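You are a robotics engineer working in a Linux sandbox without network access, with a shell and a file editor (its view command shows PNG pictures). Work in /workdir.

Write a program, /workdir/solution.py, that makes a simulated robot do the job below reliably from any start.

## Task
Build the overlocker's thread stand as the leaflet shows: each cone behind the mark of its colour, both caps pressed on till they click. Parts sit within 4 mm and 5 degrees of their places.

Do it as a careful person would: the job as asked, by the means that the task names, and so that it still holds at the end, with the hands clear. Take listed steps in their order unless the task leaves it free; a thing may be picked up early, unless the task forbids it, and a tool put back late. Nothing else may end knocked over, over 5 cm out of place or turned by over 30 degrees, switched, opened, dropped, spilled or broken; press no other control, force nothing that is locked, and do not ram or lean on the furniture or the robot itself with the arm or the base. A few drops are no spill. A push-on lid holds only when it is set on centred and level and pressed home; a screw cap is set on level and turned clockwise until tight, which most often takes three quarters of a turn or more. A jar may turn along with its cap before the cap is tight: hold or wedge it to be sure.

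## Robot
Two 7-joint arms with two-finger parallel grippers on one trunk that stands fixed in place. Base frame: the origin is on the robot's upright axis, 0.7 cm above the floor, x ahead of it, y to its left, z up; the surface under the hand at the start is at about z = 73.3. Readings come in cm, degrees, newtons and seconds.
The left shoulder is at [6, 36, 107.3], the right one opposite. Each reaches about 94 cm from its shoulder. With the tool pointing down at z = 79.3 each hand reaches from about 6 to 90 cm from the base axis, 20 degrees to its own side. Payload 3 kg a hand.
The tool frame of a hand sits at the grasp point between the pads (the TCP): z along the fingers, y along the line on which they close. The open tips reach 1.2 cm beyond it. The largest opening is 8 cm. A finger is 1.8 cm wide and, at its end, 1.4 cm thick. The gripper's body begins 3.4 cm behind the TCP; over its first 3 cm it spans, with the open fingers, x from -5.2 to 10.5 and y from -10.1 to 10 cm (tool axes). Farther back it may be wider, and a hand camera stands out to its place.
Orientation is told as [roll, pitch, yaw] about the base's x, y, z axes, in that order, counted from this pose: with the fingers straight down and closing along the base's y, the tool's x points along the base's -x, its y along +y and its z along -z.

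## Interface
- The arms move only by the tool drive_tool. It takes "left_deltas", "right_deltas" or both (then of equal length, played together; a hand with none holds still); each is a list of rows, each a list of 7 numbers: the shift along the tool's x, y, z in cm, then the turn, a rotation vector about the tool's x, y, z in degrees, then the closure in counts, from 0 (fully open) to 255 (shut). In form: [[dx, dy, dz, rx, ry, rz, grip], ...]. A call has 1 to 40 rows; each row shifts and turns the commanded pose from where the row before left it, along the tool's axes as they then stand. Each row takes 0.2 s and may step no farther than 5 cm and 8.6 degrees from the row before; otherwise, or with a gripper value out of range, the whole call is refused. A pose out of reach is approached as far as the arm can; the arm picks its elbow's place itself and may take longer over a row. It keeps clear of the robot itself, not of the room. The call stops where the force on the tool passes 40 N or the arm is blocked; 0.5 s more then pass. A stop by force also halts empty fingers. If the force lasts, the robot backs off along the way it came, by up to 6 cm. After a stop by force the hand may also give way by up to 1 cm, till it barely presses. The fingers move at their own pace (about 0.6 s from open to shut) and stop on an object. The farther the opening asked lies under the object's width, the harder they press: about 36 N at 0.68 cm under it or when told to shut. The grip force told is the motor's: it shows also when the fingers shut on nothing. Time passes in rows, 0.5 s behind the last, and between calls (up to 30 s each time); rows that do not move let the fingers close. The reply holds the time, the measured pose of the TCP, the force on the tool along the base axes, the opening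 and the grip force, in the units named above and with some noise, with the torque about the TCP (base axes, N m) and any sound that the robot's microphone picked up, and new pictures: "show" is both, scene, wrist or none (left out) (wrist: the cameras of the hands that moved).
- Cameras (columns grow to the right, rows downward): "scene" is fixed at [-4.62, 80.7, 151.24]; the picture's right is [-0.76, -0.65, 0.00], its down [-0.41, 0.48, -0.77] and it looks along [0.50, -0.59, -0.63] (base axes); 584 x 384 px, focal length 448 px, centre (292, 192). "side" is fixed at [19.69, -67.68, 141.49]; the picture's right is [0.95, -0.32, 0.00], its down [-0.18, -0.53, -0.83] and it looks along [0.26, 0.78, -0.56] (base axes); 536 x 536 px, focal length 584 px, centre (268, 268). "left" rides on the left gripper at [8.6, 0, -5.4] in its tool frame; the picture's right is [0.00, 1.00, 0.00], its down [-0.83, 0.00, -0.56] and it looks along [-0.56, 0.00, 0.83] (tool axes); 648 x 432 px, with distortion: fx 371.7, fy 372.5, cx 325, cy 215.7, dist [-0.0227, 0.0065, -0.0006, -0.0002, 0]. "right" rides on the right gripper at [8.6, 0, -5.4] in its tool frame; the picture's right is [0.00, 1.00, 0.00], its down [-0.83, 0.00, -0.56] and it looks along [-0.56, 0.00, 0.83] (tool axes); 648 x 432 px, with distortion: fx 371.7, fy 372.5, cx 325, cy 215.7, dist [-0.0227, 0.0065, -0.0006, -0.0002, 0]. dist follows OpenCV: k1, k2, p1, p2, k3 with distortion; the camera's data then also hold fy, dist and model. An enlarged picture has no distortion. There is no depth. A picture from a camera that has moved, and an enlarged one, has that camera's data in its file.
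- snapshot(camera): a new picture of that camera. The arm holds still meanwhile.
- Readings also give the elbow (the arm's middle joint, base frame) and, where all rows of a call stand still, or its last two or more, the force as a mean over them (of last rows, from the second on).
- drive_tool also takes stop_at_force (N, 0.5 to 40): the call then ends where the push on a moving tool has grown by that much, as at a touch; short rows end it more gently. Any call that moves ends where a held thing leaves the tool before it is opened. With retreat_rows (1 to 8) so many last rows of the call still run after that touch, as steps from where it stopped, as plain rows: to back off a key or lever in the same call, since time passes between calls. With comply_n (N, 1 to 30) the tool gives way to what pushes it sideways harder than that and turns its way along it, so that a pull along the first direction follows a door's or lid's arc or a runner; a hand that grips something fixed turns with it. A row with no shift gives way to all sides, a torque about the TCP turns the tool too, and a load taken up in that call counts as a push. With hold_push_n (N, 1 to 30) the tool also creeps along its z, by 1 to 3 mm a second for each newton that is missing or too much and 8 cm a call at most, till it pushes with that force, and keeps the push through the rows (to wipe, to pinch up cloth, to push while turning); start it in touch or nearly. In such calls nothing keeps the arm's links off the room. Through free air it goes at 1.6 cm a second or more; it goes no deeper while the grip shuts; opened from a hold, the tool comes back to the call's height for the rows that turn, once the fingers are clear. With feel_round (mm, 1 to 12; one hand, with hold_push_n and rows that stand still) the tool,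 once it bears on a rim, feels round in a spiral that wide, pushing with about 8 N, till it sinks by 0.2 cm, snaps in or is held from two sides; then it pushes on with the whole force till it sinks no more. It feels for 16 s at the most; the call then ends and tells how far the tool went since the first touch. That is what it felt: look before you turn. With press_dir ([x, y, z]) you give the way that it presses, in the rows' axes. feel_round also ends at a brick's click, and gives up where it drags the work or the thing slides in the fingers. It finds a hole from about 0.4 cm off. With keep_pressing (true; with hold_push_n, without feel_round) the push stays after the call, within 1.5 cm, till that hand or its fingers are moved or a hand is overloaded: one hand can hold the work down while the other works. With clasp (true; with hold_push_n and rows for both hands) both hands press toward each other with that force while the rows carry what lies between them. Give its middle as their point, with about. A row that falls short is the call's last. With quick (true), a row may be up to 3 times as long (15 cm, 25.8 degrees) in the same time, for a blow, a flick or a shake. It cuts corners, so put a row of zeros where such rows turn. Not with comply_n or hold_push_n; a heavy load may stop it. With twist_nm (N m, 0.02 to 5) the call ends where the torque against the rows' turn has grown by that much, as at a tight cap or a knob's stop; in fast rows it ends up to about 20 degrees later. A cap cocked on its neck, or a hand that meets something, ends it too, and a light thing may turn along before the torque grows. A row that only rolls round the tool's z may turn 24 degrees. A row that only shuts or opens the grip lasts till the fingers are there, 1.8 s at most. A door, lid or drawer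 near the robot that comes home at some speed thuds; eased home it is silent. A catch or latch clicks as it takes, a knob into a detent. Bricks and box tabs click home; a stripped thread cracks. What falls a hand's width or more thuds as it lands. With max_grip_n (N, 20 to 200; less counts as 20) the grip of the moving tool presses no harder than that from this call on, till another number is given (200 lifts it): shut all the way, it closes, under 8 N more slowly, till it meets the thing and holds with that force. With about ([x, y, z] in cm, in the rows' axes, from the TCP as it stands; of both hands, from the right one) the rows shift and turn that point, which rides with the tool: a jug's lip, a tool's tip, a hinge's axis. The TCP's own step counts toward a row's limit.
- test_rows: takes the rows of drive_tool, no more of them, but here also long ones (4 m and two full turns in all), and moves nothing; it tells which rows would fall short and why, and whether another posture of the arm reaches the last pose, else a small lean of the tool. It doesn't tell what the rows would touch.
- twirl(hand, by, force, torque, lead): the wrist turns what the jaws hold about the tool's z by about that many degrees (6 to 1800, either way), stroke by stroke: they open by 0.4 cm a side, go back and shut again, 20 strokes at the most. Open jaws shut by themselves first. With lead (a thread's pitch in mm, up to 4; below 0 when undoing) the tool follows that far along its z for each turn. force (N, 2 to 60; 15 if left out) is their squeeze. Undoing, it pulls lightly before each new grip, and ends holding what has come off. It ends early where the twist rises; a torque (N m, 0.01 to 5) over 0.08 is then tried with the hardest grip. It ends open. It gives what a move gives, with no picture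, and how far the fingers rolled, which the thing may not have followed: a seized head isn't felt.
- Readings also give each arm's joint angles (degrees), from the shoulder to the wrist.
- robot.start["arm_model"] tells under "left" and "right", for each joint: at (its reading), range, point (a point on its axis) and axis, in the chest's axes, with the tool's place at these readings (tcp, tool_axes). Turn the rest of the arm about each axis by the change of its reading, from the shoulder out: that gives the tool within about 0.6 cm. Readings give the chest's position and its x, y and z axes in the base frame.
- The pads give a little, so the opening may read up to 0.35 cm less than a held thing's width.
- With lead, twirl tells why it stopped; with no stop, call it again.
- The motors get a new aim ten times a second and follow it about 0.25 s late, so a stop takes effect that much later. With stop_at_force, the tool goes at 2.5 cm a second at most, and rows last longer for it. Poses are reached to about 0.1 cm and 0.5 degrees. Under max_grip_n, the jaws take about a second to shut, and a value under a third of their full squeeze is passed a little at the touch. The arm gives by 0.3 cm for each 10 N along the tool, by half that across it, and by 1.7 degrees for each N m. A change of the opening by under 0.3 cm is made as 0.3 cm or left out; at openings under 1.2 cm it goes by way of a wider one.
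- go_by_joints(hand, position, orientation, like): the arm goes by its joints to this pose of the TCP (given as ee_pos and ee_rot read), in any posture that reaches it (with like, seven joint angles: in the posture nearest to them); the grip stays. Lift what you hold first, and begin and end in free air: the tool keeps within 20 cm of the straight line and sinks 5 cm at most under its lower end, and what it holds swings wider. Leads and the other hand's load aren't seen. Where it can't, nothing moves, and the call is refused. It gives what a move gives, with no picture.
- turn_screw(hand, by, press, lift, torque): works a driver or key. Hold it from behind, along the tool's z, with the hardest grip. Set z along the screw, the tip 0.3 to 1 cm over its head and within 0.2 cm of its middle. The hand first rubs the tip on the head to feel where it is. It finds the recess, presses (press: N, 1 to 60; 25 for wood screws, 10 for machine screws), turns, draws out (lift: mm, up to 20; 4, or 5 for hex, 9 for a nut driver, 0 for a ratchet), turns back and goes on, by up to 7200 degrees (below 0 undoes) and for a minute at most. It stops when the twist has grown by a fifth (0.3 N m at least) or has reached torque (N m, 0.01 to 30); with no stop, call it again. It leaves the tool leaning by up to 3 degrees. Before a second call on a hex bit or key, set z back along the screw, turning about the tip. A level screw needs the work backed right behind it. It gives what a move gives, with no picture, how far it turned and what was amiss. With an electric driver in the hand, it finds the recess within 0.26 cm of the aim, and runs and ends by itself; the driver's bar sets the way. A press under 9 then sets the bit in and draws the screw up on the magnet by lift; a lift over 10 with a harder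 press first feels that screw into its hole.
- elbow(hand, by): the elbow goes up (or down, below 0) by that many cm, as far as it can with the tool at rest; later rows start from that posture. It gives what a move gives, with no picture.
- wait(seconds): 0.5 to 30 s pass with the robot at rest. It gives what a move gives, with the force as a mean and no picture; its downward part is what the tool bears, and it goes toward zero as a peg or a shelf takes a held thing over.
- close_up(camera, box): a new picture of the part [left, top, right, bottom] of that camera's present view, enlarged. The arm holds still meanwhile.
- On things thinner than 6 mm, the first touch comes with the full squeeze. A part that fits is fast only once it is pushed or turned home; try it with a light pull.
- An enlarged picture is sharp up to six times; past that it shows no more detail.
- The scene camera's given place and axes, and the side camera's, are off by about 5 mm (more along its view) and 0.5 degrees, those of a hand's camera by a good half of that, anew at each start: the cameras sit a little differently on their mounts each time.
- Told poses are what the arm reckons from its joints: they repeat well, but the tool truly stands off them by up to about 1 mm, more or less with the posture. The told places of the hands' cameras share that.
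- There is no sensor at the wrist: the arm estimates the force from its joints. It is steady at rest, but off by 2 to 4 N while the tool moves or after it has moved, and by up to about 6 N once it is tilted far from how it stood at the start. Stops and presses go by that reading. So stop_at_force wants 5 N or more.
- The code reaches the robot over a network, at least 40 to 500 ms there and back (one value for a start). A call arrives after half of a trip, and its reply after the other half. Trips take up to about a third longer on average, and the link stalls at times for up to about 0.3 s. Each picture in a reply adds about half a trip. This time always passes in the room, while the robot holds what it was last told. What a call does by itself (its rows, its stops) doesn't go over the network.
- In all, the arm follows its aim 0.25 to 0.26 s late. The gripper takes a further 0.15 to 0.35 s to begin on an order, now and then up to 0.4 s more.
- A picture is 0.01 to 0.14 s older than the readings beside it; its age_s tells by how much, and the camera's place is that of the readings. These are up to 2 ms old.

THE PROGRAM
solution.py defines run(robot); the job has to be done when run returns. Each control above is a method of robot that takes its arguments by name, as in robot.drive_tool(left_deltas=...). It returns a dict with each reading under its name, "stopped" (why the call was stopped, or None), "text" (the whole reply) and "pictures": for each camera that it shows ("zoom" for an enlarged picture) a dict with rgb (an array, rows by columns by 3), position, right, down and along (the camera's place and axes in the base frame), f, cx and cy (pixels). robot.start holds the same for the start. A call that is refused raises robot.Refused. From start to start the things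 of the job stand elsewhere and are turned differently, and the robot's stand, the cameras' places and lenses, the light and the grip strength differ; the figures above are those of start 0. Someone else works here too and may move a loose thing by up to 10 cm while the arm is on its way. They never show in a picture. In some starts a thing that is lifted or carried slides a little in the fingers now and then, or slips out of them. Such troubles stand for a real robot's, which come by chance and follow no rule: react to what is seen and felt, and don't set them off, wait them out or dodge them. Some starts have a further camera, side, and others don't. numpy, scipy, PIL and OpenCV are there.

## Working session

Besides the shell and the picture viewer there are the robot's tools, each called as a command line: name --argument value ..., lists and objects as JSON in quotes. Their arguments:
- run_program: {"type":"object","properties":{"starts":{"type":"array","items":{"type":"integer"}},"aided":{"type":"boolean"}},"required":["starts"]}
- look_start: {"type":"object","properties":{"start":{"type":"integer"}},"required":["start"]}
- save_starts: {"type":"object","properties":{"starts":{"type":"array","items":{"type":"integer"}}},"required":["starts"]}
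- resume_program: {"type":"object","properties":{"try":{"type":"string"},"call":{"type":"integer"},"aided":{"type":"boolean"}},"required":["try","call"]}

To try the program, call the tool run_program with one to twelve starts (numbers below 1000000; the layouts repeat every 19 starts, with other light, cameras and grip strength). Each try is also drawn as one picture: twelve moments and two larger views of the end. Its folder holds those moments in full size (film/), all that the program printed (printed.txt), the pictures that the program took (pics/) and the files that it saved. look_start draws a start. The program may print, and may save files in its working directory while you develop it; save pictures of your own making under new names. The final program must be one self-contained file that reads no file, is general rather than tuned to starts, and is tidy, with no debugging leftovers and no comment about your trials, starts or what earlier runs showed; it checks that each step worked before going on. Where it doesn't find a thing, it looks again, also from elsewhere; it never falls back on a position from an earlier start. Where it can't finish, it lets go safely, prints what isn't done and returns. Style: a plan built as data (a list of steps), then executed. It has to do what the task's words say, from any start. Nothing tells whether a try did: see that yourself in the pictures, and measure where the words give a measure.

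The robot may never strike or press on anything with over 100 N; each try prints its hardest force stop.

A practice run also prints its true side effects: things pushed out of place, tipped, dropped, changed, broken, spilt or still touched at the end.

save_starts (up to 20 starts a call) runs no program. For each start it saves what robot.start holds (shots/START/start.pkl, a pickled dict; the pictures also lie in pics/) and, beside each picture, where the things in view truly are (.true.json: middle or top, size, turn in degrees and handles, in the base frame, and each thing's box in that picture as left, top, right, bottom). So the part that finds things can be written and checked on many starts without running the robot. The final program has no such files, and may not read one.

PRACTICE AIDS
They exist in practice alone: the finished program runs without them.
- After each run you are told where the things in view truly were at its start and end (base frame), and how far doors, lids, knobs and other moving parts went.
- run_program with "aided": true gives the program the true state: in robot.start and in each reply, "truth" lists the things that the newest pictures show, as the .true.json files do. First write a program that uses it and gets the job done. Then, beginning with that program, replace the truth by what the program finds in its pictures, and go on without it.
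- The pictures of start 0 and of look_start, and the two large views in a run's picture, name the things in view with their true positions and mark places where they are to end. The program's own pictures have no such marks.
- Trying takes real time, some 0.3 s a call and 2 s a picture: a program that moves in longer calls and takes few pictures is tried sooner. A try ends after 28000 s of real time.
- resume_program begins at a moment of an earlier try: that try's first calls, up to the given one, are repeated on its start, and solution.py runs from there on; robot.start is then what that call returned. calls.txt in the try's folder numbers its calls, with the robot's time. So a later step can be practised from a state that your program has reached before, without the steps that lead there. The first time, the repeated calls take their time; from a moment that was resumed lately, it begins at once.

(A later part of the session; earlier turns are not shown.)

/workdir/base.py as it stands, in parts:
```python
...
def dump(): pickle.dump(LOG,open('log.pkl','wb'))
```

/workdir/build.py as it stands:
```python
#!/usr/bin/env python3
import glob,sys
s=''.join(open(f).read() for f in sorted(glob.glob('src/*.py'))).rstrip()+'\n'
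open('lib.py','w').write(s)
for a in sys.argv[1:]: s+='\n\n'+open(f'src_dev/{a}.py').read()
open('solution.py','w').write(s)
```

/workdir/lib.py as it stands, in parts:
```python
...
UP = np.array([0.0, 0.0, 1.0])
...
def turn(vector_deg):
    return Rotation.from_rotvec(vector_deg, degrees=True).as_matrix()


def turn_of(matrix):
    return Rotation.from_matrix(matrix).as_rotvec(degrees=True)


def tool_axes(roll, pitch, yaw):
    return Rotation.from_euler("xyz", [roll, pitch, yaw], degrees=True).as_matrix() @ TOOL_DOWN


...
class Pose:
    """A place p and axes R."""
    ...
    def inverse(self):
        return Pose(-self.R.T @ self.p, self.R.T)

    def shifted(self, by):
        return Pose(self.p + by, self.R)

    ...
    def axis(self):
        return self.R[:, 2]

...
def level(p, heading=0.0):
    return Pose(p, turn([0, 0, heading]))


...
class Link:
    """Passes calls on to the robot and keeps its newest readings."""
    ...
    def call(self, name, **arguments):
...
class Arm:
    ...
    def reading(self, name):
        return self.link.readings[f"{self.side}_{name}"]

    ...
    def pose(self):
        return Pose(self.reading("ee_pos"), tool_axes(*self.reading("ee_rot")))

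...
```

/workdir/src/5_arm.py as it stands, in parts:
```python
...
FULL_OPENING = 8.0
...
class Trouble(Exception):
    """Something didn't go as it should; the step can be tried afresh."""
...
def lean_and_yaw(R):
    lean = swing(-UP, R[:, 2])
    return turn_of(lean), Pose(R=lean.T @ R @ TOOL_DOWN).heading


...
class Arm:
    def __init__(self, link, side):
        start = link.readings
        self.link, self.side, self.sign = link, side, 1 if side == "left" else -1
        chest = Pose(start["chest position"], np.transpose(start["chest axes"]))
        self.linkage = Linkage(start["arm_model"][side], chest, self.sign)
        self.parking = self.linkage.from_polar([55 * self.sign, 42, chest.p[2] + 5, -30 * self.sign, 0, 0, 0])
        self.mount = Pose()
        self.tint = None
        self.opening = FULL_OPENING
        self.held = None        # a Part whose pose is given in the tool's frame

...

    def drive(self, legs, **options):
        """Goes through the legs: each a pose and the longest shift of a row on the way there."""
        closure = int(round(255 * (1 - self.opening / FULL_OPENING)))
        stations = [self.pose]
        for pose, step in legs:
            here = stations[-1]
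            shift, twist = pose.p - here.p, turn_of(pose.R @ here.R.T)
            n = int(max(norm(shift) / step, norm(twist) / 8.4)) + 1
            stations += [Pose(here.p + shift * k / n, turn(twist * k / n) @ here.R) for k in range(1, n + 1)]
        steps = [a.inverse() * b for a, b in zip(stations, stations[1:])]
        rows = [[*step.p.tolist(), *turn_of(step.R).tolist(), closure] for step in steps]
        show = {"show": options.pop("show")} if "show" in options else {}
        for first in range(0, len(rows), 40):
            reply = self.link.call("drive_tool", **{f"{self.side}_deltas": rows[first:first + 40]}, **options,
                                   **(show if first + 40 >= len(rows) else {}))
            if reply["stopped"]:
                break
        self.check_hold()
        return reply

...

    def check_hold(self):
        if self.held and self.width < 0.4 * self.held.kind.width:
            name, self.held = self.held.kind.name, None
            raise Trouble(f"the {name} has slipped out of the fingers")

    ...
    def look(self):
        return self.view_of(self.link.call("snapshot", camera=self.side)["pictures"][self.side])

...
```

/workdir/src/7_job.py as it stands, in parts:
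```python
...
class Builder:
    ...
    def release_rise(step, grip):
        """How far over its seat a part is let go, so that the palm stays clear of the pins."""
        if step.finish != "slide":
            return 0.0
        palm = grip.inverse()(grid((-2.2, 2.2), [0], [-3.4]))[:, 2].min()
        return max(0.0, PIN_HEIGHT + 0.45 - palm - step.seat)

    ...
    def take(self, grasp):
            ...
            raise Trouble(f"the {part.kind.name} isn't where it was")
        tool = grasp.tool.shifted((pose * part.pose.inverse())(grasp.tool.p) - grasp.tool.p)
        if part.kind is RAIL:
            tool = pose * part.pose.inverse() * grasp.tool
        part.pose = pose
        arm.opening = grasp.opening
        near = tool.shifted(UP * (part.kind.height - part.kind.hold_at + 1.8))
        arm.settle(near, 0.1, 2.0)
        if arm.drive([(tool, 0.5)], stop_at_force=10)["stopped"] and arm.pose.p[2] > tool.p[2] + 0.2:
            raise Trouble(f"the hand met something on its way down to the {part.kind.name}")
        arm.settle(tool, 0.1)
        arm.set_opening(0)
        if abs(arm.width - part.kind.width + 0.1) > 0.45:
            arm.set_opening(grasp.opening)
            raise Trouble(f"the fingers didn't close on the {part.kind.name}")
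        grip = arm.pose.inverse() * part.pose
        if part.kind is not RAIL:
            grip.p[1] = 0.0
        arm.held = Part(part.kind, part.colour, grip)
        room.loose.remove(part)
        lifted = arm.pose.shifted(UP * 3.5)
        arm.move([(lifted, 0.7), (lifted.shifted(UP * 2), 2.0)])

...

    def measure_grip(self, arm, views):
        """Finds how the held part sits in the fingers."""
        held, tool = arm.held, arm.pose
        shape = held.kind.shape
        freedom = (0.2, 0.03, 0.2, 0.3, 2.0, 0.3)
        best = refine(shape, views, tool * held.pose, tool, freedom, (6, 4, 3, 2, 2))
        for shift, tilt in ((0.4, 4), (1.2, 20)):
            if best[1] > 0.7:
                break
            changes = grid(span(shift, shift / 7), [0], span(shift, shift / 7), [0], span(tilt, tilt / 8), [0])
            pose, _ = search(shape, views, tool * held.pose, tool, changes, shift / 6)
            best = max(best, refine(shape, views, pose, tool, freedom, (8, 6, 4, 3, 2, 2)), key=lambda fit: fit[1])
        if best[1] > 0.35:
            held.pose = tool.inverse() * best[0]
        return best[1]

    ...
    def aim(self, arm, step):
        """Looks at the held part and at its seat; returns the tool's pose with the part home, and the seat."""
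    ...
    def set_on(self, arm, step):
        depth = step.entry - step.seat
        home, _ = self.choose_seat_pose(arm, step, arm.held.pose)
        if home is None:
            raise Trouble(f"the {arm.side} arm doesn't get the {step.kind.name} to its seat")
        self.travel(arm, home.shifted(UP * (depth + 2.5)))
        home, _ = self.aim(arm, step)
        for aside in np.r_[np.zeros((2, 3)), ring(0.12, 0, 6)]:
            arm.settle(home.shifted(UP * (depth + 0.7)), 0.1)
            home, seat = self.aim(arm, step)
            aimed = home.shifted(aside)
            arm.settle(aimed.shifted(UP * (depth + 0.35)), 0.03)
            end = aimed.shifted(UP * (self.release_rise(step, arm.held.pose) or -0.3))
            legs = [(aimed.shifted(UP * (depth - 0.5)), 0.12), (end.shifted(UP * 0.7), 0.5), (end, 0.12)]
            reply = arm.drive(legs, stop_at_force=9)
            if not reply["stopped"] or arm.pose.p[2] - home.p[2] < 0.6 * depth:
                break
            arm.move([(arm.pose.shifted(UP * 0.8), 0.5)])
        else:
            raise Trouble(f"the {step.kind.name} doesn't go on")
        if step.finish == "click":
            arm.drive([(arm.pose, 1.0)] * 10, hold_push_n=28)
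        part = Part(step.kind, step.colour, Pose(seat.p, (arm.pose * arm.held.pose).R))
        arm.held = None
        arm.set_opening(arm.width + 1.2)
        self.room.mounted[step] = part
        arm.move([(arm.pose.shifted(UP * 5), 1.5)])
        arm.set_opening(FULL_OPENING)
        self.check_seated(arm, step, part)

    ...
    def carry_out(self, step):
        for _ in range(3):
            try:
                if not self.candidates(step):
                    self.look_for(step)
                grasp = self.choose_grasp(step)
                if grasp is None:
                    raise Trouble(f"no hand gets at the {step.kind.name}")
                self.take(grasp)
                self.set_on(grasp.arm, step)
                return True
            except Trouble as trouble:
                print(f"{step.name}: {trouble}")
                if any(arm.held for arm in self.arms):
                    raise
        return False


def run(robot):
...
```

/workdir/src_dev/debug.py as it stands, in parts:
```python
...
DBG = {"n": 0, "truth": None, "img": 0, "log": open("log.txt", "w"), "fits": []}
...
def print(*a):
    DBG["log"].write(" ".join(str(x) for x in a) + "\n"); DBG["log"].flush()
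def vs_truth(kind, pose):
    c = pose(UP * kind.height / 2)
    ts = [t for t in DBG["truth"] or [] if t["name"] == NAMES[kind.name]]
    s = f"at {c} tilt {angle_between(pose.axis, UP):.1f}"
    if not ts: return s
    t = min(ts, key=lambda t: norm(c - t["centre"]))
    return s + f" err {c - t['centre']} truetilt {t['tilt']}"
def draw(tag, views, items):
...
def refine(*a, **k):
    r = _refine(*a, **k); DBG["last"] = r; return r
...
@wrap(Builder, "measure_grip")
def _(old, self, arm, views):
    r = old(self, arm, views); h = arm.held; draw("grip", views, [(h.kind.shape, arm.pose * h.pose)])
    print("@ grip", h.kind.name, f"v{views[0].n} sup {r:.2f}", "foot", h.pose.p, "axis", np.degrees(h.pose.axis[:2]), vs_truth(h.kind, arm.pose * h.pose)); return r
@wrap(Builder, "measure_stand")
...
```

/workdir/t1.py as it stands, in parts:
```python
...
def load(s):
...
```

```bash
cd /workdir && grep -v '@' runs/005_start0/log.txt | awk '{n=substr($1,2)+0; if ((n>=38&&n<=60)||(n>=113&&n<=143)||(n>=392&&n<=402)||(n>=417&&n<=428)||n>=461) print}' | sed 's/ q \[[^]]*\]//' | cut -c1-330
```

```text
   #38 101.7 l19  [41.87, 23.58, 80.78] [-0.1, 12.1, -0.1] F [-0.9, -0.9, 0.5] w 8.0 0.0  
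   #40 104.3 l4  [41.91, 23.59, 76.37] [0.3, 11.8, 0.0] F [-0.7, -0.9, 1.1] w 6.9 0.1  
   #41 105.5 l2  [41.86, 23.61, 76.38] [-0.1, 12.2, -0.1] F [-0.1, -0.8, 0.0] w 6.9 0.0  
   #42 107.1 l4 {'stop_at_force': 10} [41.93, 23.6, 74.81] [-0.1, 11.6, -0.1] F [-1.2, -0.9, 1.7] w 6.9 0.1  
   #43 108.5 l2  [41.74, 23.62, 74.76] [0.0, 12.3, 0.0] F [0.5, -1.1, 1.1] w 6.9 0.0  
   #44 109.7 l2  [41.9, 23.62, 74.76] [0.0, 12.3, 0.0] F [-3.4, -1.4, 0.8] w 6.9 0.1  
   #45 110.8 l2  [41.9, 23.58, 74.77] [-0.2, 11.7, 0.3] F [-0.4, -1.3, -0.2] w 6.9 0.1  
   #46 113.0 l2  [41.89, 23.58, 74.76] [-0.2, 11.7, 0.3] F [-0.5, -1.3, -0.2] w 5.19 35.9  
   #47 115.4 l8  [41.85, 23.58, 80.25] [-0.2, 11.7, 0.3] F [-0.7, -1.7, -1.9] w 5.19 35.8  
   #48 118.5 l11  [50.37, 31.39, 87.32] [0.1, 11.7, 10.0] F [-1.8, -1.8, 0.2] w 5.19 35.6  
   #50 120.6 l3  [50.26, 31.47, 85.53] [-0.2, 12.1, 9.9] F [-0.2, -1.1, 1.1] w 5.19 35.6  
   #51 121.8 l2  [50.21, 31.41, 85.55] [-0.4, 12.5, 9.9] F [-1.0, -1.5, -0.2] w 5.19 35.8  
   #53 123.5 l2  [50.29, 31.48, 85.24] [0.0, 12.8, 10.0] F [-0.2, -1.5, -0.4] w 5.19 35.1  
   #54 124.7 l2  [50.25, 31.37, 85.21] [-0.2, 12.1, 9.9] F [0.2, -0.6, 0.5] w 5.19 35.9  
   #55 125.9 l2  [50.3, 31.53, 85.19] [-0.4, 12.5, 9.9] F [-1.1, -0.1, -0.7] w 5.19 36.5  
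   #56 130.5 l19 {'stop_at_force': 9} [50.29, 31.41, 80.83] [-0.2, 12.2, 9.9] F [-0.6, -1.2, 1.3] w 5.19 35.8  
   #57 132.1 l2  [50.29, 31.4, 80.84] [0.3, 12.4, 10.0] F [-0.6, 0.3, 1.2] w 6.4 0.0  
   #58 133.7 l4  [50.23, 31.43, 85.85] [0.3, 12.4, 10.0] F [-0.8, -2.6, -1.7] w 6.4 0.0  
   #59 135.3 l2  [50.23, 31.42, 85.83] [0.3, 12.4, 10.0] F [-1.0, -2.5, -1.8] w 8.0 0.0  
   #113 253.8 l3  [53.86, 8.91, 85.63] [0.2, -10.4, 9.6] F [-0.6, -1.5, 1.5] w 5.26 36.1  
   #115 255.7 l2  [53.86, 8.9, 85.3] [0.2, -10.4, 9.6] F [-1.8, -0.7, 1.6] w 5.26 36.0  
   #116 256.9 l2  [53.88, 8.95, 85.19] [-0.5, -10.2, 9.8] F [0.8, -1.4, 2.2] w 5.26 35.8  
   #117 258.1 l2  [53.87, 8.84, 85.33] [0.2, -10.4, 9.6] F [-0.9, -1.5, -1.0] w 5.26 35.6  
   #118 260.7 l20 {'stop_at_force': 9} [53.85, 8.87, 84.83] [0.0, -10.6, 9.6] F [-1.2, -2.1, 1.4] w 5.26 36.4 STOP stopped in row 9 (left hand): the force on the tool changed by as much as was asked; the commanded pose now lies on the row's line, as far along as the tool got 
   #119 261.9 l2  [53.88, 8.95, 85.65] [-0.2, -10.2, 9.7] F [-0.8, -0.3, 0.7] w 5.26 36.0  
   #121 263.7 l2  [53.86, 8.91, 85.29] [-0.2, -10.2, 9.7] F [-0.1, -1.1, 0.4] w 5.26 35.4  
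   #122 264.9 l2  [53.86, 8.89, 85.28] [0.5, -10.3, 9.6] F [-2.4, -1.4, 1.5] w 5.26 36.3  
   #123 266.1 l2  [53.87, 8.92, 85.28] [-0.2, -10.2, 9.7] F [-1.4, -2.8, 0.5] w 5.26 36.1  
   #124 268.7 l20 {'stop_at_force': 9} [53.87, 8.94, 84.82] [0.0, -10.3, 9.6] F [-0.6, -2.1, 1.1] w 5.26 36.0 STOP stopped in row 9 (left hand): the force on the tool changed by as much as was asked; the commanded pose now lies on the row's line, as far along as the tool got 
   #125 269.9 l2  [53.87, 8.94, 85.6] [-0.1, -10.3, 9.7] F [-1.1, -1.9, -0.6] w 5.26 35.7  
   #127 271.7 l2  [53.95, 8.86, 85.34] [0.4, -10.1, 9.6] F [-1.5, -2.9, -0.3] w 5.26 35.9  
   #128 272.9 l2  [53.95, 8.9, 85.22] [0.1, -9.6, 9.6] F [-0.8, -2.1, 0.8] w 5.26 36.0  
   #129 274.2 l2  [54.02, 8.97, 85.34] [-0.3, -9.9, 9.7] F [-0.6, -1.6, 0.5] w 5.26 36.4  
   #130 277.0 l21 {'stop_at_force': 9} [53.97, 8.98, 84.65] [0.0, -10.3, 9.7] F [-0.3, -1.4, 1.0] w 5.26 35.4 STOP stopped in row 10 (left hand): the force on the tool changed by as much as was asked; the commanded pose now lies on the row's line, as far along as the tool got 
   #131 278.2 l2  [53.86, 8.98, 85.39] [0.0, -10.3, 9.7] F [-2.7, -2.1, -1.0] w 5.26 35.7  
   #132 279.4 l2  [53.89, 8.94, 85.59] [0.4, -10.0, 9.6] F [-1.0, -0.4, -1.1] w 5.26 35.6  
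   #133 280.6 l2  [53.79, 8.89, 85.67] [-0.3, -9.9, 9.7] F [-1.3, 0.1, -1.1] w 5.26 35.2  
   #134 281.8 l2  [53.88, 8.89, 85.68] [0.1, -9.9, 9.7] F [-0.4, -2.4, 1.2] w 5.26 36.0  
   #136 283.7 l2  [53.95, 9.07, 85.21] [0.4, -7.7, 9.6] F [-0.9, -1.0, 0.3] w 5.26 36.1  
   #137 284.9 l2  [54.04, 9.0, 85.35] [-0.1, -8.0, 9.7] F [-0.3, -1.7, 0.1] w 5.26 36.0  
   #138 286.1 l2  [53.89, 8.99, 85.23] [0.1, -7.3, 9.7] F [0.5, -2.6, 1.1] w 5.26 35.8  
   #139 290.9 l20 {'stop_at_force': 9} [54.09, 8.97, 80.77] [0.2, -8.2, 9.7] F [1.8, -1.6, 3.8] w 5.26 35.8  
   #140 292.6 l2  [53.94, 8.98, 80.68] [-0.1, -7.7, 9.8] F [-0.7, -0.2, 2.0] w 6.44 0.1  
   #141 294.2 l4  [53.93, 9.09, 85.62] [-0.1, -7.7, 9.8] F [-0.9, 0.2, -0.1] w 6.44 0.0  
   #142 295.8 l2  [53.93, 9.08, 85.64] [-0.1, -7.7, 9.8] F [-0.9, 0.1, -0.1] w 8.0 0.1  
   #394 787.2 l2  [49.42, 37.21, 94.99] [0.2, 11.2, 9.7] F [-1.0, -1.9, 1.1] w 1.91 35.9  
   #395 788.5 l2  [49.34, 37.16, 95.03] [-0.5, 11.3, 9.6] F [-1.6, -1.5, 1.3] w 1.91 36.3  
   #396 789.6 l2  [49.34, 37.14, 95.02] [-0.1, 11.6, 9.7] F [0.4, -0.6, 0.0] w 1.91 35.9  
   #397 793.5 l15 {'stop_at_force': 9} [49.49, 37.17, 93.89] [0.2, 11.3, 9.7] F [-1.2, -0.8, 0.6] w 1.91 36.4 STOP stopped in row 15 (left hand): the force on the tool changed by as much as was asked; the commanded pose now lies on the row's line, as far along as the tool got 
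   #398 796.3 l10 {'hold_push_n': 28} [49.55, 37.11, 93.73] [0.1, 10.7, 9.7] F [0.1, -0.7, 27.2] w 1.91 36.3  {'heard': 'snap'}
   #399 798.5 l2  [49.54, 37.12, 93.75] [0.1, 10.8, 9.7] F [-1.0, -2.6, 2.7] w 3.12 0.0  
   #400 800.1 l4  [49.27, 37.15, 97.55] [-0.1, 11.2, 9.7] F [-2.1, -1.8, -1.4] w 3.12 0.0  
   #401 801.8 l2  [49.22, 37.16, 97.56] [0.2, 11.4, 9.8] F [-2.4, -1.2, -1.0] w 8.0 0.2  
   #419 838.6 r2  [55.52, 3.24, 94.88] [-0.1, -0.3, 5.0] F [-1.4, 0.9, -3.4] w 1.91 36.3  
   #420 839.8 r2  [55.46, 3.35, 94.77] [-0.1, -0.3, 5.0] F [-0.1, 0.3, -3.2] w 1.91 36.2  
   #421 841.0 r2  [55.62, 3.29, 94.88] [0.2, -0.7, 5.0] F [-0.9, 0.8, -3.0] w 1.91 36.3  
   #422 843.3 r15 {'stop_at_force': 9} [55.6, 3.31, 94.69] [0.1, -0.7, 5.0] F [-1.6, 0.0, -1.1] w 1.91 35.8 STOP stopped in row 7 (right hand): the force on the tool changed by as much as was asked; the commanded pose now lies on the row's line, as far along as the tool got 
   #423 844.5 r2  [55.51, 3.25, 95.52] [0.2, -0.8, 5.0] F [-1.1, 0.3, -2.2] w 1.91 35.4  
   #424 845.7 r2  [55.54, 3.25, 95.18] [0.3, 0.0, 5.0] F [-0.2, 1.0, -1.2] w 1.91 36.0  
   #425 847.0 r2  [55.54, 3.38, 95.2] [-0.2, -0.3, 5.5] F [0.9, 0.3, -1.6] w 1.91 36.0  
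   #426 848.1 r2  [55.53, 3.21, 95.19] [0.2, -0.8, 5.0] F [0.6, 0.9, -0.7] w 1.91 36.1  
   #463 890.5 r2  [55.32, 3.3, 94.9] [0.1, -0.7, 5.1] F [0.0, 1.6, -0.9] w 1.91 35.2  
   #464 891.7 r2  [55.32, 3.29, 94.9] [0.1, -0.7, 5.1] F [-0.1, 1.5, -1.0] w 1.91 35.7  
   #465 892.9 r2  [55.41, 3.21, 94.78] [-0.3, -0.6, 5.0] F [-0.3, 1.1, -1.2] w 1.91 36.6  
   #466 896.5 r14 {'stop_at_force': 9} [55.41, 3.39, 93.75] [-0.3, -0.6, 5.0] F [-1.0, 1.8, 1.0] w 1.91 36.2 STOP stopped in row 14 (right hand): the force on the tool changed by as much as was asked; the commanded pose now lies on the row's line, as far along as the tool got 
   #467 899.3 r10 {'hold_push_n': 28} [55.59, 3.53, 93.54] [0.1, -1.4, 5.1] F [-2.3, 1.0, 28.5] w 1.91 36.2  {'heard': 'snap'}
   #468 901.6 r2  [55.53, 3.48, 93.57] [0.0, -1.4, 5.1] F [0.2, 2.1, -1.4] w 3.12 0.0  
   #469 903.2 r4  [55.48, 3.32, 96.88] [0.2, -0.8, 5.1] F [-1.0, -0.1, -1.3] w 3.12 0.1  
   #470 905.4 r2  [55.45, 3.31, 96.89] [0.2, -0.7, 5.1] F [-1.1, 0.2, -1.3] w 7.96 0.0  
```

```bash
cd /workdir && head -c 1500 runs/005_start0/calls.txt; echo; sed -n '40,44p' runs/005_start0/calls.txt | cut -c1-400; ls runs/005_start0 | grep -E 'd(10|11|41|39|38|16)'; cat mont.py
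```

```text
1 5.1 s drive_tool
2 7.5 s drive_tool
3 7.8 s snapshot
4 10.8 s drive_tool
5 11.1 s snapshot
6 14.4 s drive_tool
7 14.7 s snapshot
8 18.3 s drive_tool
9 18.6 s snapshot
10 21.7 s drive_tool
11 22.0 s snapshot
12 25.1 s drive_tool
13 32.1 s drive_tool
14 32.4 s snapshot
15 35.0 s drive_tool
16 35.3 s snapshot
17 39.0 s drive_tool
18 39.3 s snapshot
19 41.9 s drive_tool
20 42.2 s snapshot
21 47.3 s drive_tool
22 47.6 s snapshot
23 50.6 s drive_tool
24 51.0 s snapshot
25 55.6 s drive_tool
26 55.9 s snapshot
27 62.1 s drive_tool
28 62.4 s snapshot
29 71.5 s drive_tool
30 76.1 s drive_tool
31 76.5 s snapshot
32 79.9 s drive_tool
33 80.2 s snapshot
34 85.0 s drive_tool
35 85.3 s snapshot
36 91.5 s drive_tool
37 91.8 s snapshot
38 101.7 s drive_tool
39 102.0 s snapshot
40 104.3 s drive_tool
41 105.5 s drive_tool
42 107.1 s drive_tool
43 108.5 s drive_tool
44 109.7 s drive_tool
45 110.8 s drive_tool
46 113.0 s drive_tool
47 115.4 s drive_tool
48 118.5 s drive_tool
49 118.8 s snapshot
50 120.6 s drive_tool
51 121.8 s drive_tool
52 122.1 s snapshot
53 123.5 s drive_tool
54 124.7 s drive_tool
55 125.9 s drive_tool
56 130.5 s drive_tool
57 132.1 s drive_tool
58 133.7 s drive_tool
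59 135.3 s drive_tool
60 135.6 s snapshot
61 141.8 s drive_tool
62 147.4 s drive_tool
63 147.7 s snapshot
64 149.5 s drive_tool
65 150.7 s drive_tool
66 152.3 s drive_tool
67 154.5 s drive_tool
68 156.9 s drive_tool
69 162.0 s drive_tool
70 162.3 s snapshot
71 163.9 s drive_tool
72 165.1 s drive_tool
73 165.5 s 
40 104.3 s drive_tool
41 105.5 s drive_tool
42 107.1 s drive_tool
43 108.5 s drive_tool
44 109.7 s drive_tool
d106_rest.jpg
d112_grip.jpg
d114_grip.jpg
d165_rest.jpg
d167_rest.jpg
d381_rest.jpg
d389_grip.jpg
d390_grip.jpg
d392_grip.jpg
d393_grip.jpg
d414_grip.jpg
d415_grip.jpg
d417_grip.jpg
d418_grip.jpg
import sys,cv2,numpy as np
def mont(ims,cols,out,scale=1):
    ims=[cv2.imread(i) if isinstance(i,str) else i for i in ims]
    ims=[cv2.resize(i,None,fx=scale,fy=scale,interpolation=cv2.INTER_AREA if scale<1 else cv2.INTER_CUBIC) for i in ims]
    h=max(i.shape[0] for i in ims);w=max(i.shape[1] for i in ims)
    rows=(len(ims)+cols-1)//cols
    M=np.zeros((rows*h,cols*w,3),np.uint8)
    for k,i in enumerate(ims):
        r,c=divmod(k,cols);M[r*h:r*h+i.shape[0],c*w:c*w+i.shape[1]]=i
    cv2.imwrite(out,M)
if __name__=='__main__':
    mont(sys.argv[4:],int(sys.argv[2]),sys.argv[1],float(sys.argv[3]))
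```

```bash
cd /workdir/runs/005_start0 && python ../../mont.py ../../v/a.jpg 3 0.9 d052_grip.jpg d114_grip.jpg d154_grip.jpg d392_grip.jpg d417_grip.jpg d418_grip.jpg d241_grip.jpg d329_grip.jpg d371_grip.jpg
```

```text
(no output)
```

View /workdir/v/a.jpg

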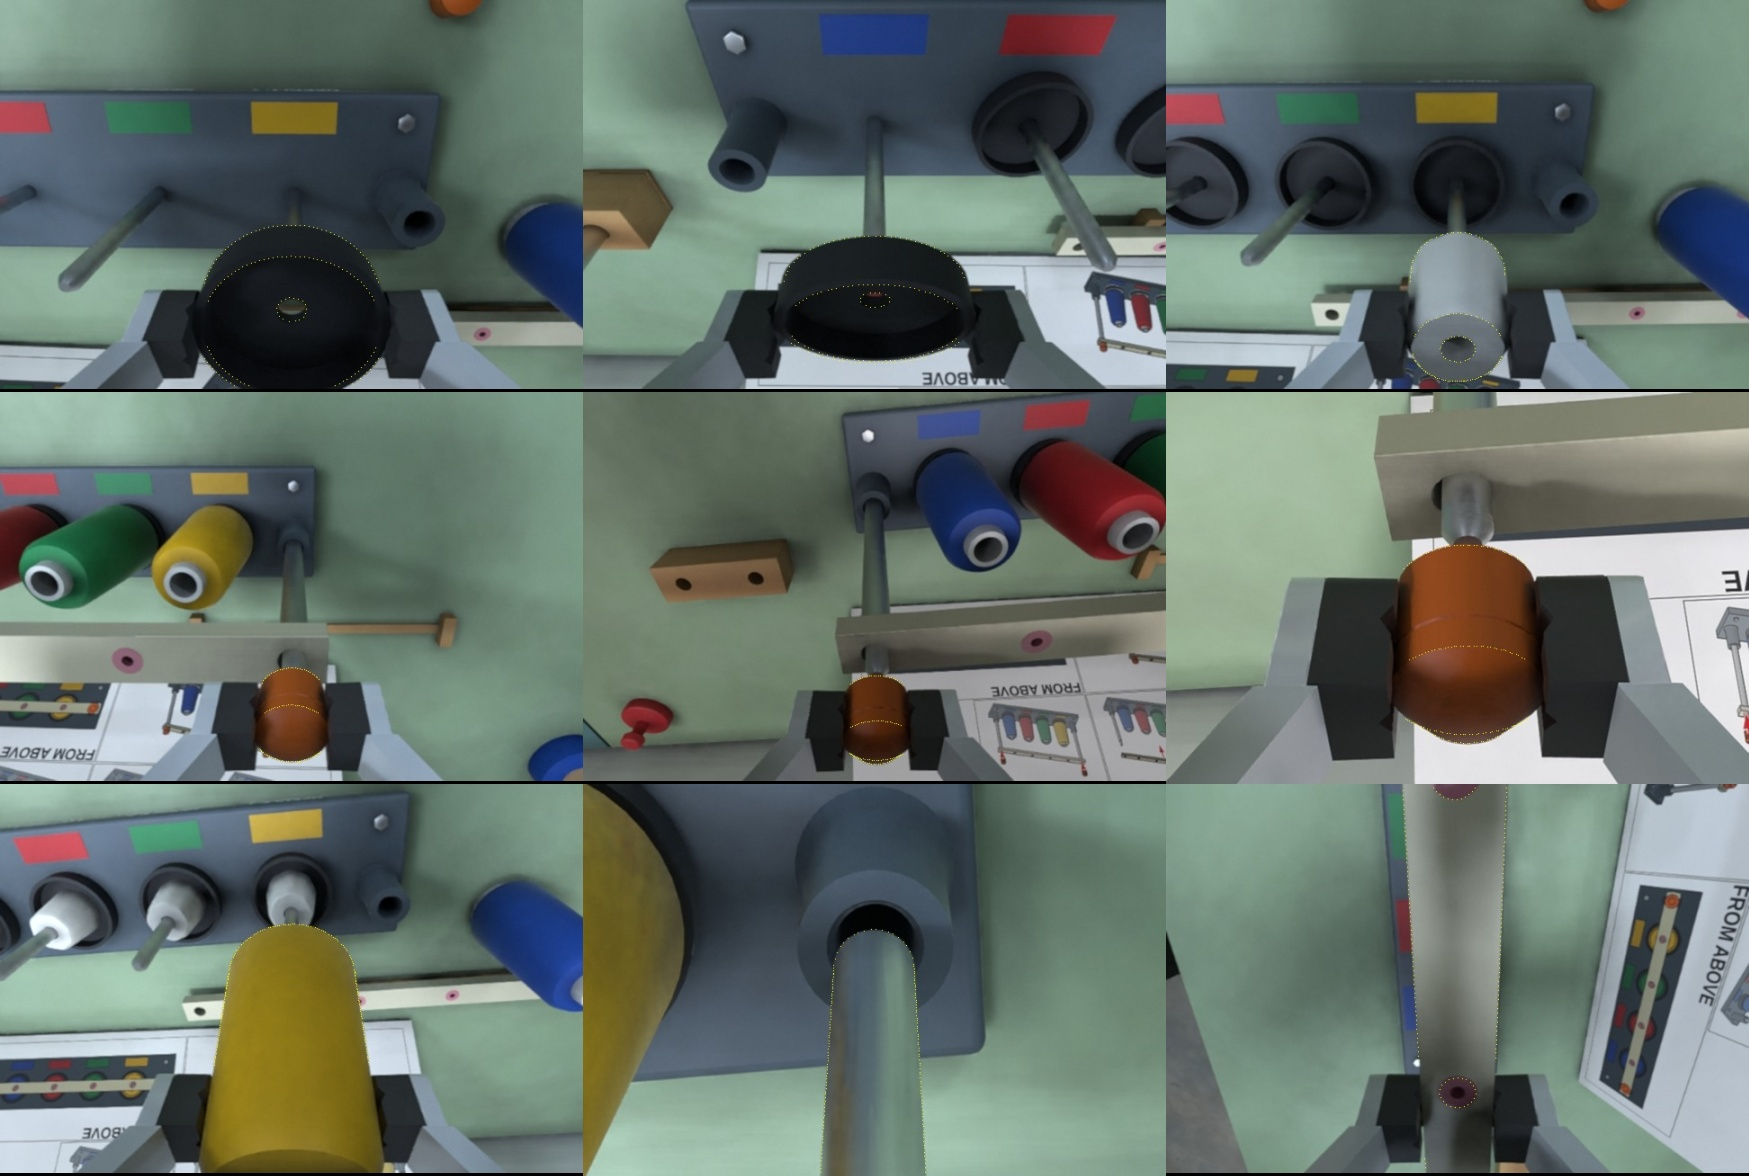

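```bash
cd /workdir && cat > src_dev/exp1.py <<'EOF'
import pickle
def run(robot):
    link = Link(robot); arm = Arm(link, "left"); rng = np.random.default_rng(0)
    cmd = arm.pose; rec = []
    def go(poses, tag, **k):
        nonlocal cmd
        rows = []
        for p in poses:
            s = cmd.inverse() * p; rows.append([*s.p.tolist(), *turn_of(s.R).tolist(), 0]); cmd = p
        r = link.call("drive_tool", left_deltas=rows, **k)
        rec.append((tag, cmd.p, cmd.R, arm.pose.p, arm.pose.R, arm.reading("joint angles"), r["text"]))
    def line(b, n):
        return [Pose(cmd.p + (b.p - cmd.p) * k / n, turn(turn_of(b.R @ cmd.R.T) * k / n) @ cmd.R) for k in range(1, n + 1)]
    home = Pose([45, 25, 95], tool_axes(0, 12, 10))
    go(line(home, 8), "far")
    for i in range(25): go(line(home.shifted(rng.normal(0, 0.1, 3)), 1) * 2, "small")
    for i in range(6): go([cmd] * 2, "zero")
    for i in range(4): go([cmd] * 15, "longzero")
    for i in range(8):
        go(line(home.shifted(rng.normal(0, 1.5, 3) + UP * 3), 4), "mid")
        go(line(home.shifted(UP * 1.0), 3), "hover")
        for j in range(3): go(line(cmd.shifted(-UP * 0.4), 4), "down", stop_at_force=9)
    for i in range(8):
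        go(line(home.shifted(rng.normal(0, 1.5, 3) + UP * 3), 4), "mid")
        go(line(home.shifted(UP * 1.0), 3) + [home.shifted(UP * 1.0)] * 8, "hoverlong")
    pickle.dump(rec, open("rec.pkl", "wb"))
EOF
./build.py exp1
```

```text
(no output)
```

run_program --starts '[0]' --aided true

```text
start 0: the program ran to its end; ended at 156 s after 92 calls; force stops 0; side effects: none; picture: runs/006_start0/film.png
truly, at the start (base frame, cm): cone dish middle [41.9, 23.6, 73.9], turned 18.0 degrees; cone adapter middle [32.6, 18.8, 74.9], turned -53.0 degrees; overlock cone middle [48.0, 58.9, 78.5], turned -104.0 degrees; cone dish middle [60.1, -23.8, 73.9], turned -92.0 degrees; cone adapter middle [51.7, -13.5, 74.9], turned 61.0 degrees; overlock cone middle [31.4, 41.3, 78.5], turned -162.0 degrees; cone dish middle [62.5, 1.8, 73.9], turned -158.0 degrees; cone adapter middle [33.0, 10.4, 74.9], turned 169.0 degrees; overlock cone middle [37.8, 54.9, 78.5], turned -104.0 degrees; cone dish middle [37.6, -4.8, 73.9], turned 44.0 degrees; cone adapter middle [37.5, -16.8, 74.9], turned 94.0 degrees; overlock cone middle [50.8, 47.4, 78.5], turned -74.0 degrees; stand mast middle [62.9, -6.1, 83.0], turned -80.0 degrees; stand mast middle [64.0, -12.4, 83.0], turned -80.0 degrees; thread guide rail middle [58.2, 41.6, 75.0], turned -80.0 degrees; mast cap middle [39.1, 37.3, 74.3], turned 128.0 degrees
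truly, at the end (base frame, cm): cone dish middle [41.9, 23.6, 73.9], turned 18.0 degrees; cone adapter middle [32.6, 18.8, 74.9], turned -53.0 degrees; overlock cone middle [48.0, 58.9, 78.5], turned -104.0 degrees; cone dish middle [60.1, -23.8, 73.9], turned -92.0 degrees; cone adapter middle [51.7, -13.5, 74.9], turned 61.0 degrees; overlock cone middle [31.4, 41.3, 78.5], turned -162.0 degrees; cone dish middle [62.5, 1.8, 73.9], turned -158.0 degrees; cone adapter middle [33.0, 10.4, 74.9], turned 169.0 degrees; overlock cone middle [37.8, 54.9, 78.5], turned -104.0 degrees; cone dish middle [37.6, -4.8, 73.9], turned 44.0 degrees; cone adapter middle [37.5, -16.8, 74.9], turned 94.0 degrees; overlock cone middle [50.8, 47.4, 78.5], turned -74.0 degrees; stand mast middle [62.9, -6.1, 83.0], turned -80.0 degrees; stand mast middle [64.0, -12.4, 83.0], turned -80.0 degrees; thread guide rail middle [58.2, 41.6, 75.0], turned -80.0 degrees; mast cap middle [39.1, 37.3, 74.3], turned 128.0 degrees
```

```bash
cd /workdir && cat > t4.py <<'EOF'
from lib import *
import pickle
np.set_printoptions(precision=2, suppress=True, linewidth=200)
rec=pickle.load(open('runs/006_start0/rec.pkl','rb'))
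print(rec[1][-1])
for tag,cp,cR,p,R,q,_ in rec[:60]+rec[-6:]: print(tag, p-cp, turn_of(R@cR.T))
for t in ['small','zero','longzero','mid','hover','down','hoverlong']:
    e=np.array([np.r_[p-cp,turn_of(R@cR.T)] for tag,cp,cR,p,R,q,_ in rec if tag==t]); print(t,e.mean(0),e.std(0))
EOF
python t4.py
```

```text
time_s: 3.5
left_ee_pos: [45.01, 24.99, 94.99]
left_ee_rot: [0.2, 11.8, 10.0]
left_wrist_force: [-1.3, -0.5, 2.3]
left_moment: [0.01, -0.1, 0.07]
left_gripper_width: 8.0
left_finger_force: 0.0
left_joint angles: [4.7, -8.0, 9.5, 145.5, 7.3, 53.6, 19.1]
left_elbow: [9.51, 34.28, 139.72]
right_ee_pos: [57.97, -12.47, 105.03]
right_ee_rot: [0.0, 0.0, 0.0]
right_wrist_force: [-0.3, 0.8, 0.3]
right_moment: [-0.11, 0.06, -0.1]
right_gripper_width: 8.0
right_finger_force: 0.0
right_joint angles: [19.5, 5.0, 5.0, 115.5, -0.5, 59.6, 24.7]
right_elbow: [16.09, -31.71, 138.1]
left joints allow a turn about the tool's z of: [230.0, -100.0]
chest position: [-0.0, -0.01, 107.29]
chest axes: [[1.0, 0.0, 0.0], [0.0, 1.0, 0.0], [0.0, 0.0, 1.0]]
far [-0.05  0.06 -0.03] [ 0.32 -0.15  0.04]
small [-0.    0.   -0.07] [ 0.23 -0.16 -0.04]
small [-0.    0.05 -0.05] [ 0.23 -0.16  0.06]
small [-0.   -0.01 -0.03] [ 0.23 -0.16  0.06]
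small [-0.01  0.03 -0.  ] [ 0.23 -0.16 -0.04]
small [0.03 0.02 0.  ] [ 0.23 -0.16  0.06]
small [ 0.01  0.04 -0.01] [ 0.23 -0.16  0.06]
small [-0.01 -0.05  0.01] [ 0.23 -0.16  0.06]
small [-0.01  0.02 -0.04] [ 0.23 -0.16 -0.04]
small [-0.02  0.01 -0.04] [ 0.23 -0.16  0.06]
small [-0.03  0.04 -0.02] [ 0.23 -0.16 -0.04]
small [-0.01  0.01  0.01] [ 0.23 -0.16  0.06]
small [-0.03  0.04 -0.02] [ 0.23 -0.16  0.06]
small [-0.    0.   -0.07] [ 0.23 -0.16 -0.04]
small [ 0.02  0.05 -0.04] [ 0.23 -0.16  0.06]
small [-0.   -0.03 -0.03] [ 0.23 -0.16  0.06]
small [-0.03 -0.02 -0.09] [ 0.23 -0.16  0.06]
small [-0.05  0.02 -0.03] [ 0.23 -0.16  0.06]
small [-0.03  0.08 -0.05] [ 0.23 -0.16  0.06]
small [-0.02  0.04 -0.02] [ 0.23 -0.16  0.06]
small [-0.02  0.02  0.01] [ 0.23 -0.16 -0.04]
small [-0.04  0.04 -0.03] [ 0.23 -0.16 -0.04]
small [-0.03  0.06 -0.02] [ 0.23 -0.16  0.06]
small [-0.03 -0.02 -0.01] [ 0.23 -0.16  0.06]
small [-0.02 -0.02 -0.05] [ 0.23 -0.16 -0.04]
small [-0.06  0.05 -0.05] [ 0.23 -0.16  0.06]
zero [-0.06  0.05 -0.05] [ 0.23 -0.16  0.06]
zero [-0.06  0.05 -0.04] [ 0.23 -0.16  0.06]
zero [-0.06  0.05 -0.05] [ 0.23 -0.16  0.06]
zero [-0.06  0.05 -0.05] [ 0.23 -0.16  0.06]
zero [-0.06  0.05 -0.05] [ 0.23 -0.16  0.06]
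zero [-0.06  0.05 -0.05] [ 0.23 -0.16  0.06]
longzero [-0.06  0.05 -0.05] [ 0.23 -0.16  0.06]
longzero [-0.06  0.05 -0.05] [ 0.23 -0.16  0.06]
longzero [-0.06  0.05 -0.05] [ 0.23 -0.16  0.06]
longzero [-0.06  0.05 -0.05] [ 0.23 -0.16  0.06]
mid [-0.07  0.03 -0.09] [-0.11  0.08  0.02]
hover [ 0.03  0.01 -0.08] [-0.13  0.18  0.02]
down [ 0.    0.03 -0.02] [-0.11  0.08  0.02]
down [ 0.02  0.02 -0.08] [-0.11  0.08  0.02]
down [ 0.02  0.01 -0.03] [-0.11  0.08  0.02]
mid [-0.01  0.02 -0.03] [-0.11  0.08  0.02]
hover [-0.05  0.04 -0.04] [-0.02  0.1  -0.  ]
down [-0.05  0.05 -0.11] [-0.11  0.08  0.02]
down [-0.07  0.01 -0.11] [-0.11  0.08  0.02]
down [-0.06  0.06 -0.08] [-0.11  0.08  0.02]
mid [-0.08 -0.   -0.06] [-0.11  0.08  0.02]
hover [-0.11  0.04 -0.1 ] [-0.11  0.08  0.02]
down [-0.09 -0.02 -0.09] [-0.11  0.08  0.02]
down [-0.05 -0.03 -0.07] [-0.11  0.08  0.02]
down [-0.12  0.01 -0.07] [-0.11  0.08  0.02]
mid [-0.13  0.03 -0.09] [-0.11  0.08  0.02]
hover [-0.13  0.01 -0.14] [-0.03  0.2   0.  ]
down [-0.12  0.08 -0.1 ] [-0.11  0.08  0.02]
down [-0.08  0.06 -0.06] [-0.11  0.08  0.02]
down [-0.1   0.08 -0.09] [-0.11  0.08  0.02]
mid [-0.11  0.06 -0.12] [-0.11  0.08  0.02]
hover [-0.11  0.03 -0.16] [-0.11  0.08  0.02]
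down [-0.09  0.04 -0.16] [-0.11  0.08  0.02]
down [-0.07  0.07 -0.16] [-0.11  0.08  0.02]
mid [-0.27 -0.06 -0.25] [-0.11  0.08  0.02]
hoverlong [-0.15 -0.1  -0.24] [-0.11  0.08  0.02]
mid [-0.25 -0.1  -0.19] [-0.11  0.08  0.02]
hoverlong [-0.22 -0.09 -0.24] [-0.11  0.08  0.02]
mid [-0.16 -0.13 -0.23] [-0.11  0.08  0.02]
hoverlong [-0.22 -0.09 -0.22] [-0.11  0.08  0.02]
small [-0.02  0.02 -0.03  0.23 -0.16  0.03] [0.02 0.03 0.02 0.   0.   0.05]
zero [-0.06  0.05 -0.05  0.23 -0.16  0.06] [0. 0. 0. 0. 0. 0.]
longzero [-0.06  0.05 -0.05  0.23 -0.16  0.06] [0. 0. 0. 0. 0. 0.]
mid [-0.18 -0.01 -0.19 -0.11  0.08  0.02] [0.08 0.06 0.09 0.   0.02 0.  ]
hover [-0.12  0.02 -0.16 -0.09  0.14  0.01] [0.08 0.02 0.08 0.05 0.05 0.01]
down [-0.1   0.03 -0.14 -0.11  0.08  0.02] [0.06 0.03 0.07 0.   0.   0.  ]
hoverlong [-0.21 -0.05 -0.24 -0.11  0.08  0.02] [0.03 0.04 0.02 0.   0.   0.  ]
```

```bash
cd /workdir && python - <<'EOF'
import re
p='src/5_arm.py'; s=open(p).read()
a=s.index('    def drive(self, legs'); b=s.index('    def check_hold')
s=s[:a]+'''    def rows_to(self, pose, step):
        """Rows that take the commanded pose there, rounded as the robot takes them."""
        closure = int(round(255 * (1 - self.opening / FULL_OPENING)))
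        start = self.command
        way, twist = pose.p - start.p, turn_of(pose.R @ start.R.T)
        n = int(max(norm(way) / step, norm(twist) / 8.3)) + 1
        for k in range(1, n + 1):
            change = self.command.inverse() * Pose(start.p + way * k / n, turn(twist * k / n) @ start.R)
            shift, roll = np.round(change.p, 2), np.round(turn_of(change.R), 1)
            self.command = self.command * Pose(shift, turn(roll))
            yield [*shift.tolist(), *roll.tolist(), closure]

    def drive(self, legs, **options):
        """Goes through the legs: each a pose and the longest shift of a row on the way there."""
        rows = [row for pose, step in legs for row in self.rows_to(pose, step)]
        try:
            for first in range(0, len(rows), 40):
                reply = self.link.call("drive_tool", **{f"{self.side}_deltas": rows[first:first + 40]}, **options)
                if reply["stopped"]:
                    break
        finally:
            lag = self.command.inverse() * self.pose
            self.command = Pose((self.pose if norm(lag.p) > 0.15 else self.command).p,
                                (self.pose if norm(turn_of(lag.R)) > 0.8 else self.command).R)
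        self.check_hold()
        return reply

    def move(self, legs):
        """A drive through free air."""
        stopped = self.drive(legs)["stopped"]
        if stopped:
            raise Trouble(f"the {self.side} arm was stopped: {stopped}")

    def settle(self, pose, within=0.05, step=1.0, point=(0, 0, 0)):
        """Goes to the pose, then shifts till that point of the tool's frame is in its place."""
        if norm(turn_of(pose.R @ self.pose.R.T)) > 0.6:
            self.move([(pose, step)] * 3)
        for _ in range(3):
            miss = pose(point) - self.pose(point)
            if norm(miss) < within:
                break
            self.move([(self.command.shifted(miss), step)] * 3)
        if norm(pose(point) - self.pose(point)) > within + 0.25 or norm(turn_of(pose.R @ self.pose.R.T)) > 2:
            raise Trouble(f"the {self.side} arm doesn't get to its pose")

    def lower(self, stages, force):
        """Goes straight down by stages, each a height and a row's length. True if it met something."""
        here, z = self.command, self.pose.p[2]
        legs = [(here.shifted(UP * (height - z)), step) for height, step in stages if height < z]
        return bool(legs and self.drive(legs, stop_at_force=force)["stopped"])

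    def rise(self, by, step=2.0):
        self.move([(self.command.shifted(UP * by), step)])

    def set_opening(self, opening):
        self.opening = float(np.clip(opening, 0, FULL_OPENING))
        return self.drive([(self.command, 1.0)] * 2)

'''+s[b:]
s=s.replace('''        self.mount = Pose()
        self.tint = None
''','''        self.mount, self.tint = Pose(), None    # the camera's errors of place and of colour
        self.stand = None                       # the stand's pose as this arm reckons it
        self.command = self.pose
''').replace("self.held = None        # a Part","self.held = None                        # a Part")
open(p,'w').write(s)

p='src/7_job.py'; s=open(p).read()
s=s.replace('''        if arm.drive([(tool, 0.5)], stop_at_force=10)["stopped"] and arm.pose.p[2] > tool.p[2] + 0.2:''','''        if arm.lower([(tool.p[2], 0.5)], 10) and arm.pose.p[2] > tool.p[2] + 0.2:''')
s=s.replace('''        lifted = arm.pose.shifted(UP * 3.5)
''','''        self.measure_grip(arm, [arm.look()], True)
        lifted = arm.command.shifted(UP * 3.5)
''')
s=s.replace('''    def measure_grip(self, arm, views):''','''    def measure_grip(self, arm, views, resting=False):''')
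s=s.replace('''        freedom = (0.2, 0.03, 0.2, 0.3, 2.0, 0.3)
        best = refine(shape, views, tool * held.pose, tool, freedom, (6, 4, 3, 2, 2))
''','''        freedom = (0.2, 0.03, 0.2, 0.3, 2.0, 0.3)
        frame = level(tool.p, lean_and_yaw(tool.R)[1])
        best = refine(shape, views, tool * held.pose, frame, (0.2, 0.03, 0, 0, 0, 0.3) if resting else (0.002, 0.03, 0.2, 0.3, 2.0, 0.3), (6, 4, 3, 2, 2))
''').replace("if best[1] > 0.7:","if best[1] > 0.7 or resting:")
a=s.index('        for aside in np.r_'); b=s.index('        else:\n            raise Trouble(f"the {step.kind.name} doesn')
s=s[:a]+'''        sideways = level((0, 0, 0), lean_and_yaw(home.R)[1])
        for aside in sideways([(0, 0, 0), (0, 0, 0), (0.2, 0, 0), (-0.2, 0, 0), (0.4, 0, 0), (-0.4, 0, 0), (0, 0.15, 0), (0, -0.15, 0)]):
            arm.settle(home.shifted(UP * (depth + 0.7)), 0.15)
            home, seat = self.aim(arm, step)
            arm.settle(home.shifted(aside + UP * (depth + 0.35)), point=arm.held.pose.p)
            end = home.p[2] + (self.release_rise(step, arm.held.pose) or -0.3)
            met = arm.lower([(home.p[2] + depth - 0.5, 0.12), (end + 0.7, 0.5), (end, 0.12)], 9)
            if not met or arm.pose.p[2] - home.p[2] < 0.6 * depth:
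                break
            arm.rise(0.8, 0.5)
'''+s[b:]
s=s.replace("arm.drive([(arm.pose, 1.0)] * 10, hold_push_n=28)","arm.drive([(arm.command, 1.0)] * 10, hold_push_n=28)")
s=s.replace("arm.move([(arm.pose.shifted(UP * 5), 1.5)])","arm.rise(6, 2.1)")
s=s.replace('''                if any(arm.held for arm in self.arms):
                    raise
''','''                if any(arm.held for arm in self.arms):
                    raise
                for arm in self.arms:
                    arm.opening = max(arm.opening, arm.width)
''')
open(p,'w').write(s)
p='src_dev/debug.py'; s=open(p).read()
s=s.replace('''def _(old, self, arm, views):
    r = old(self, arm, views); h''','''def _(old, self, arm, views, *a):
    r = old(self, arm, views, *a); h''')
s=s.replace('''    DBG["log"].write(" ".join''','''    if not str(a[0]).startswith(("@", "   #")): a = ("@ !!",) + a
    DBG["log"].write(" ".join''')
s=s.replace('''np.degrees(h.pose.axis[:2]), vs_truth(h.kind, arm.pose * h.pose))''','''np.degrees(h.pose.axis[:2]), vs_truth(h.kind, arm.pose * h.pose), "true-in-tool", DBG.get("near") is not None and arm.pose.inverse()(DBG["near"]))''')
s=s.replace('''    return s + f" err''','''    DBG["near"] = t["centre"]
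    return s + f" err''').replace('''s = f"at {c} tilt''','''s = f"tilt''')
open(p,'w').write(s)
EOF
./build.py debug && python -c "import lib"
```

```text
(no output)
```

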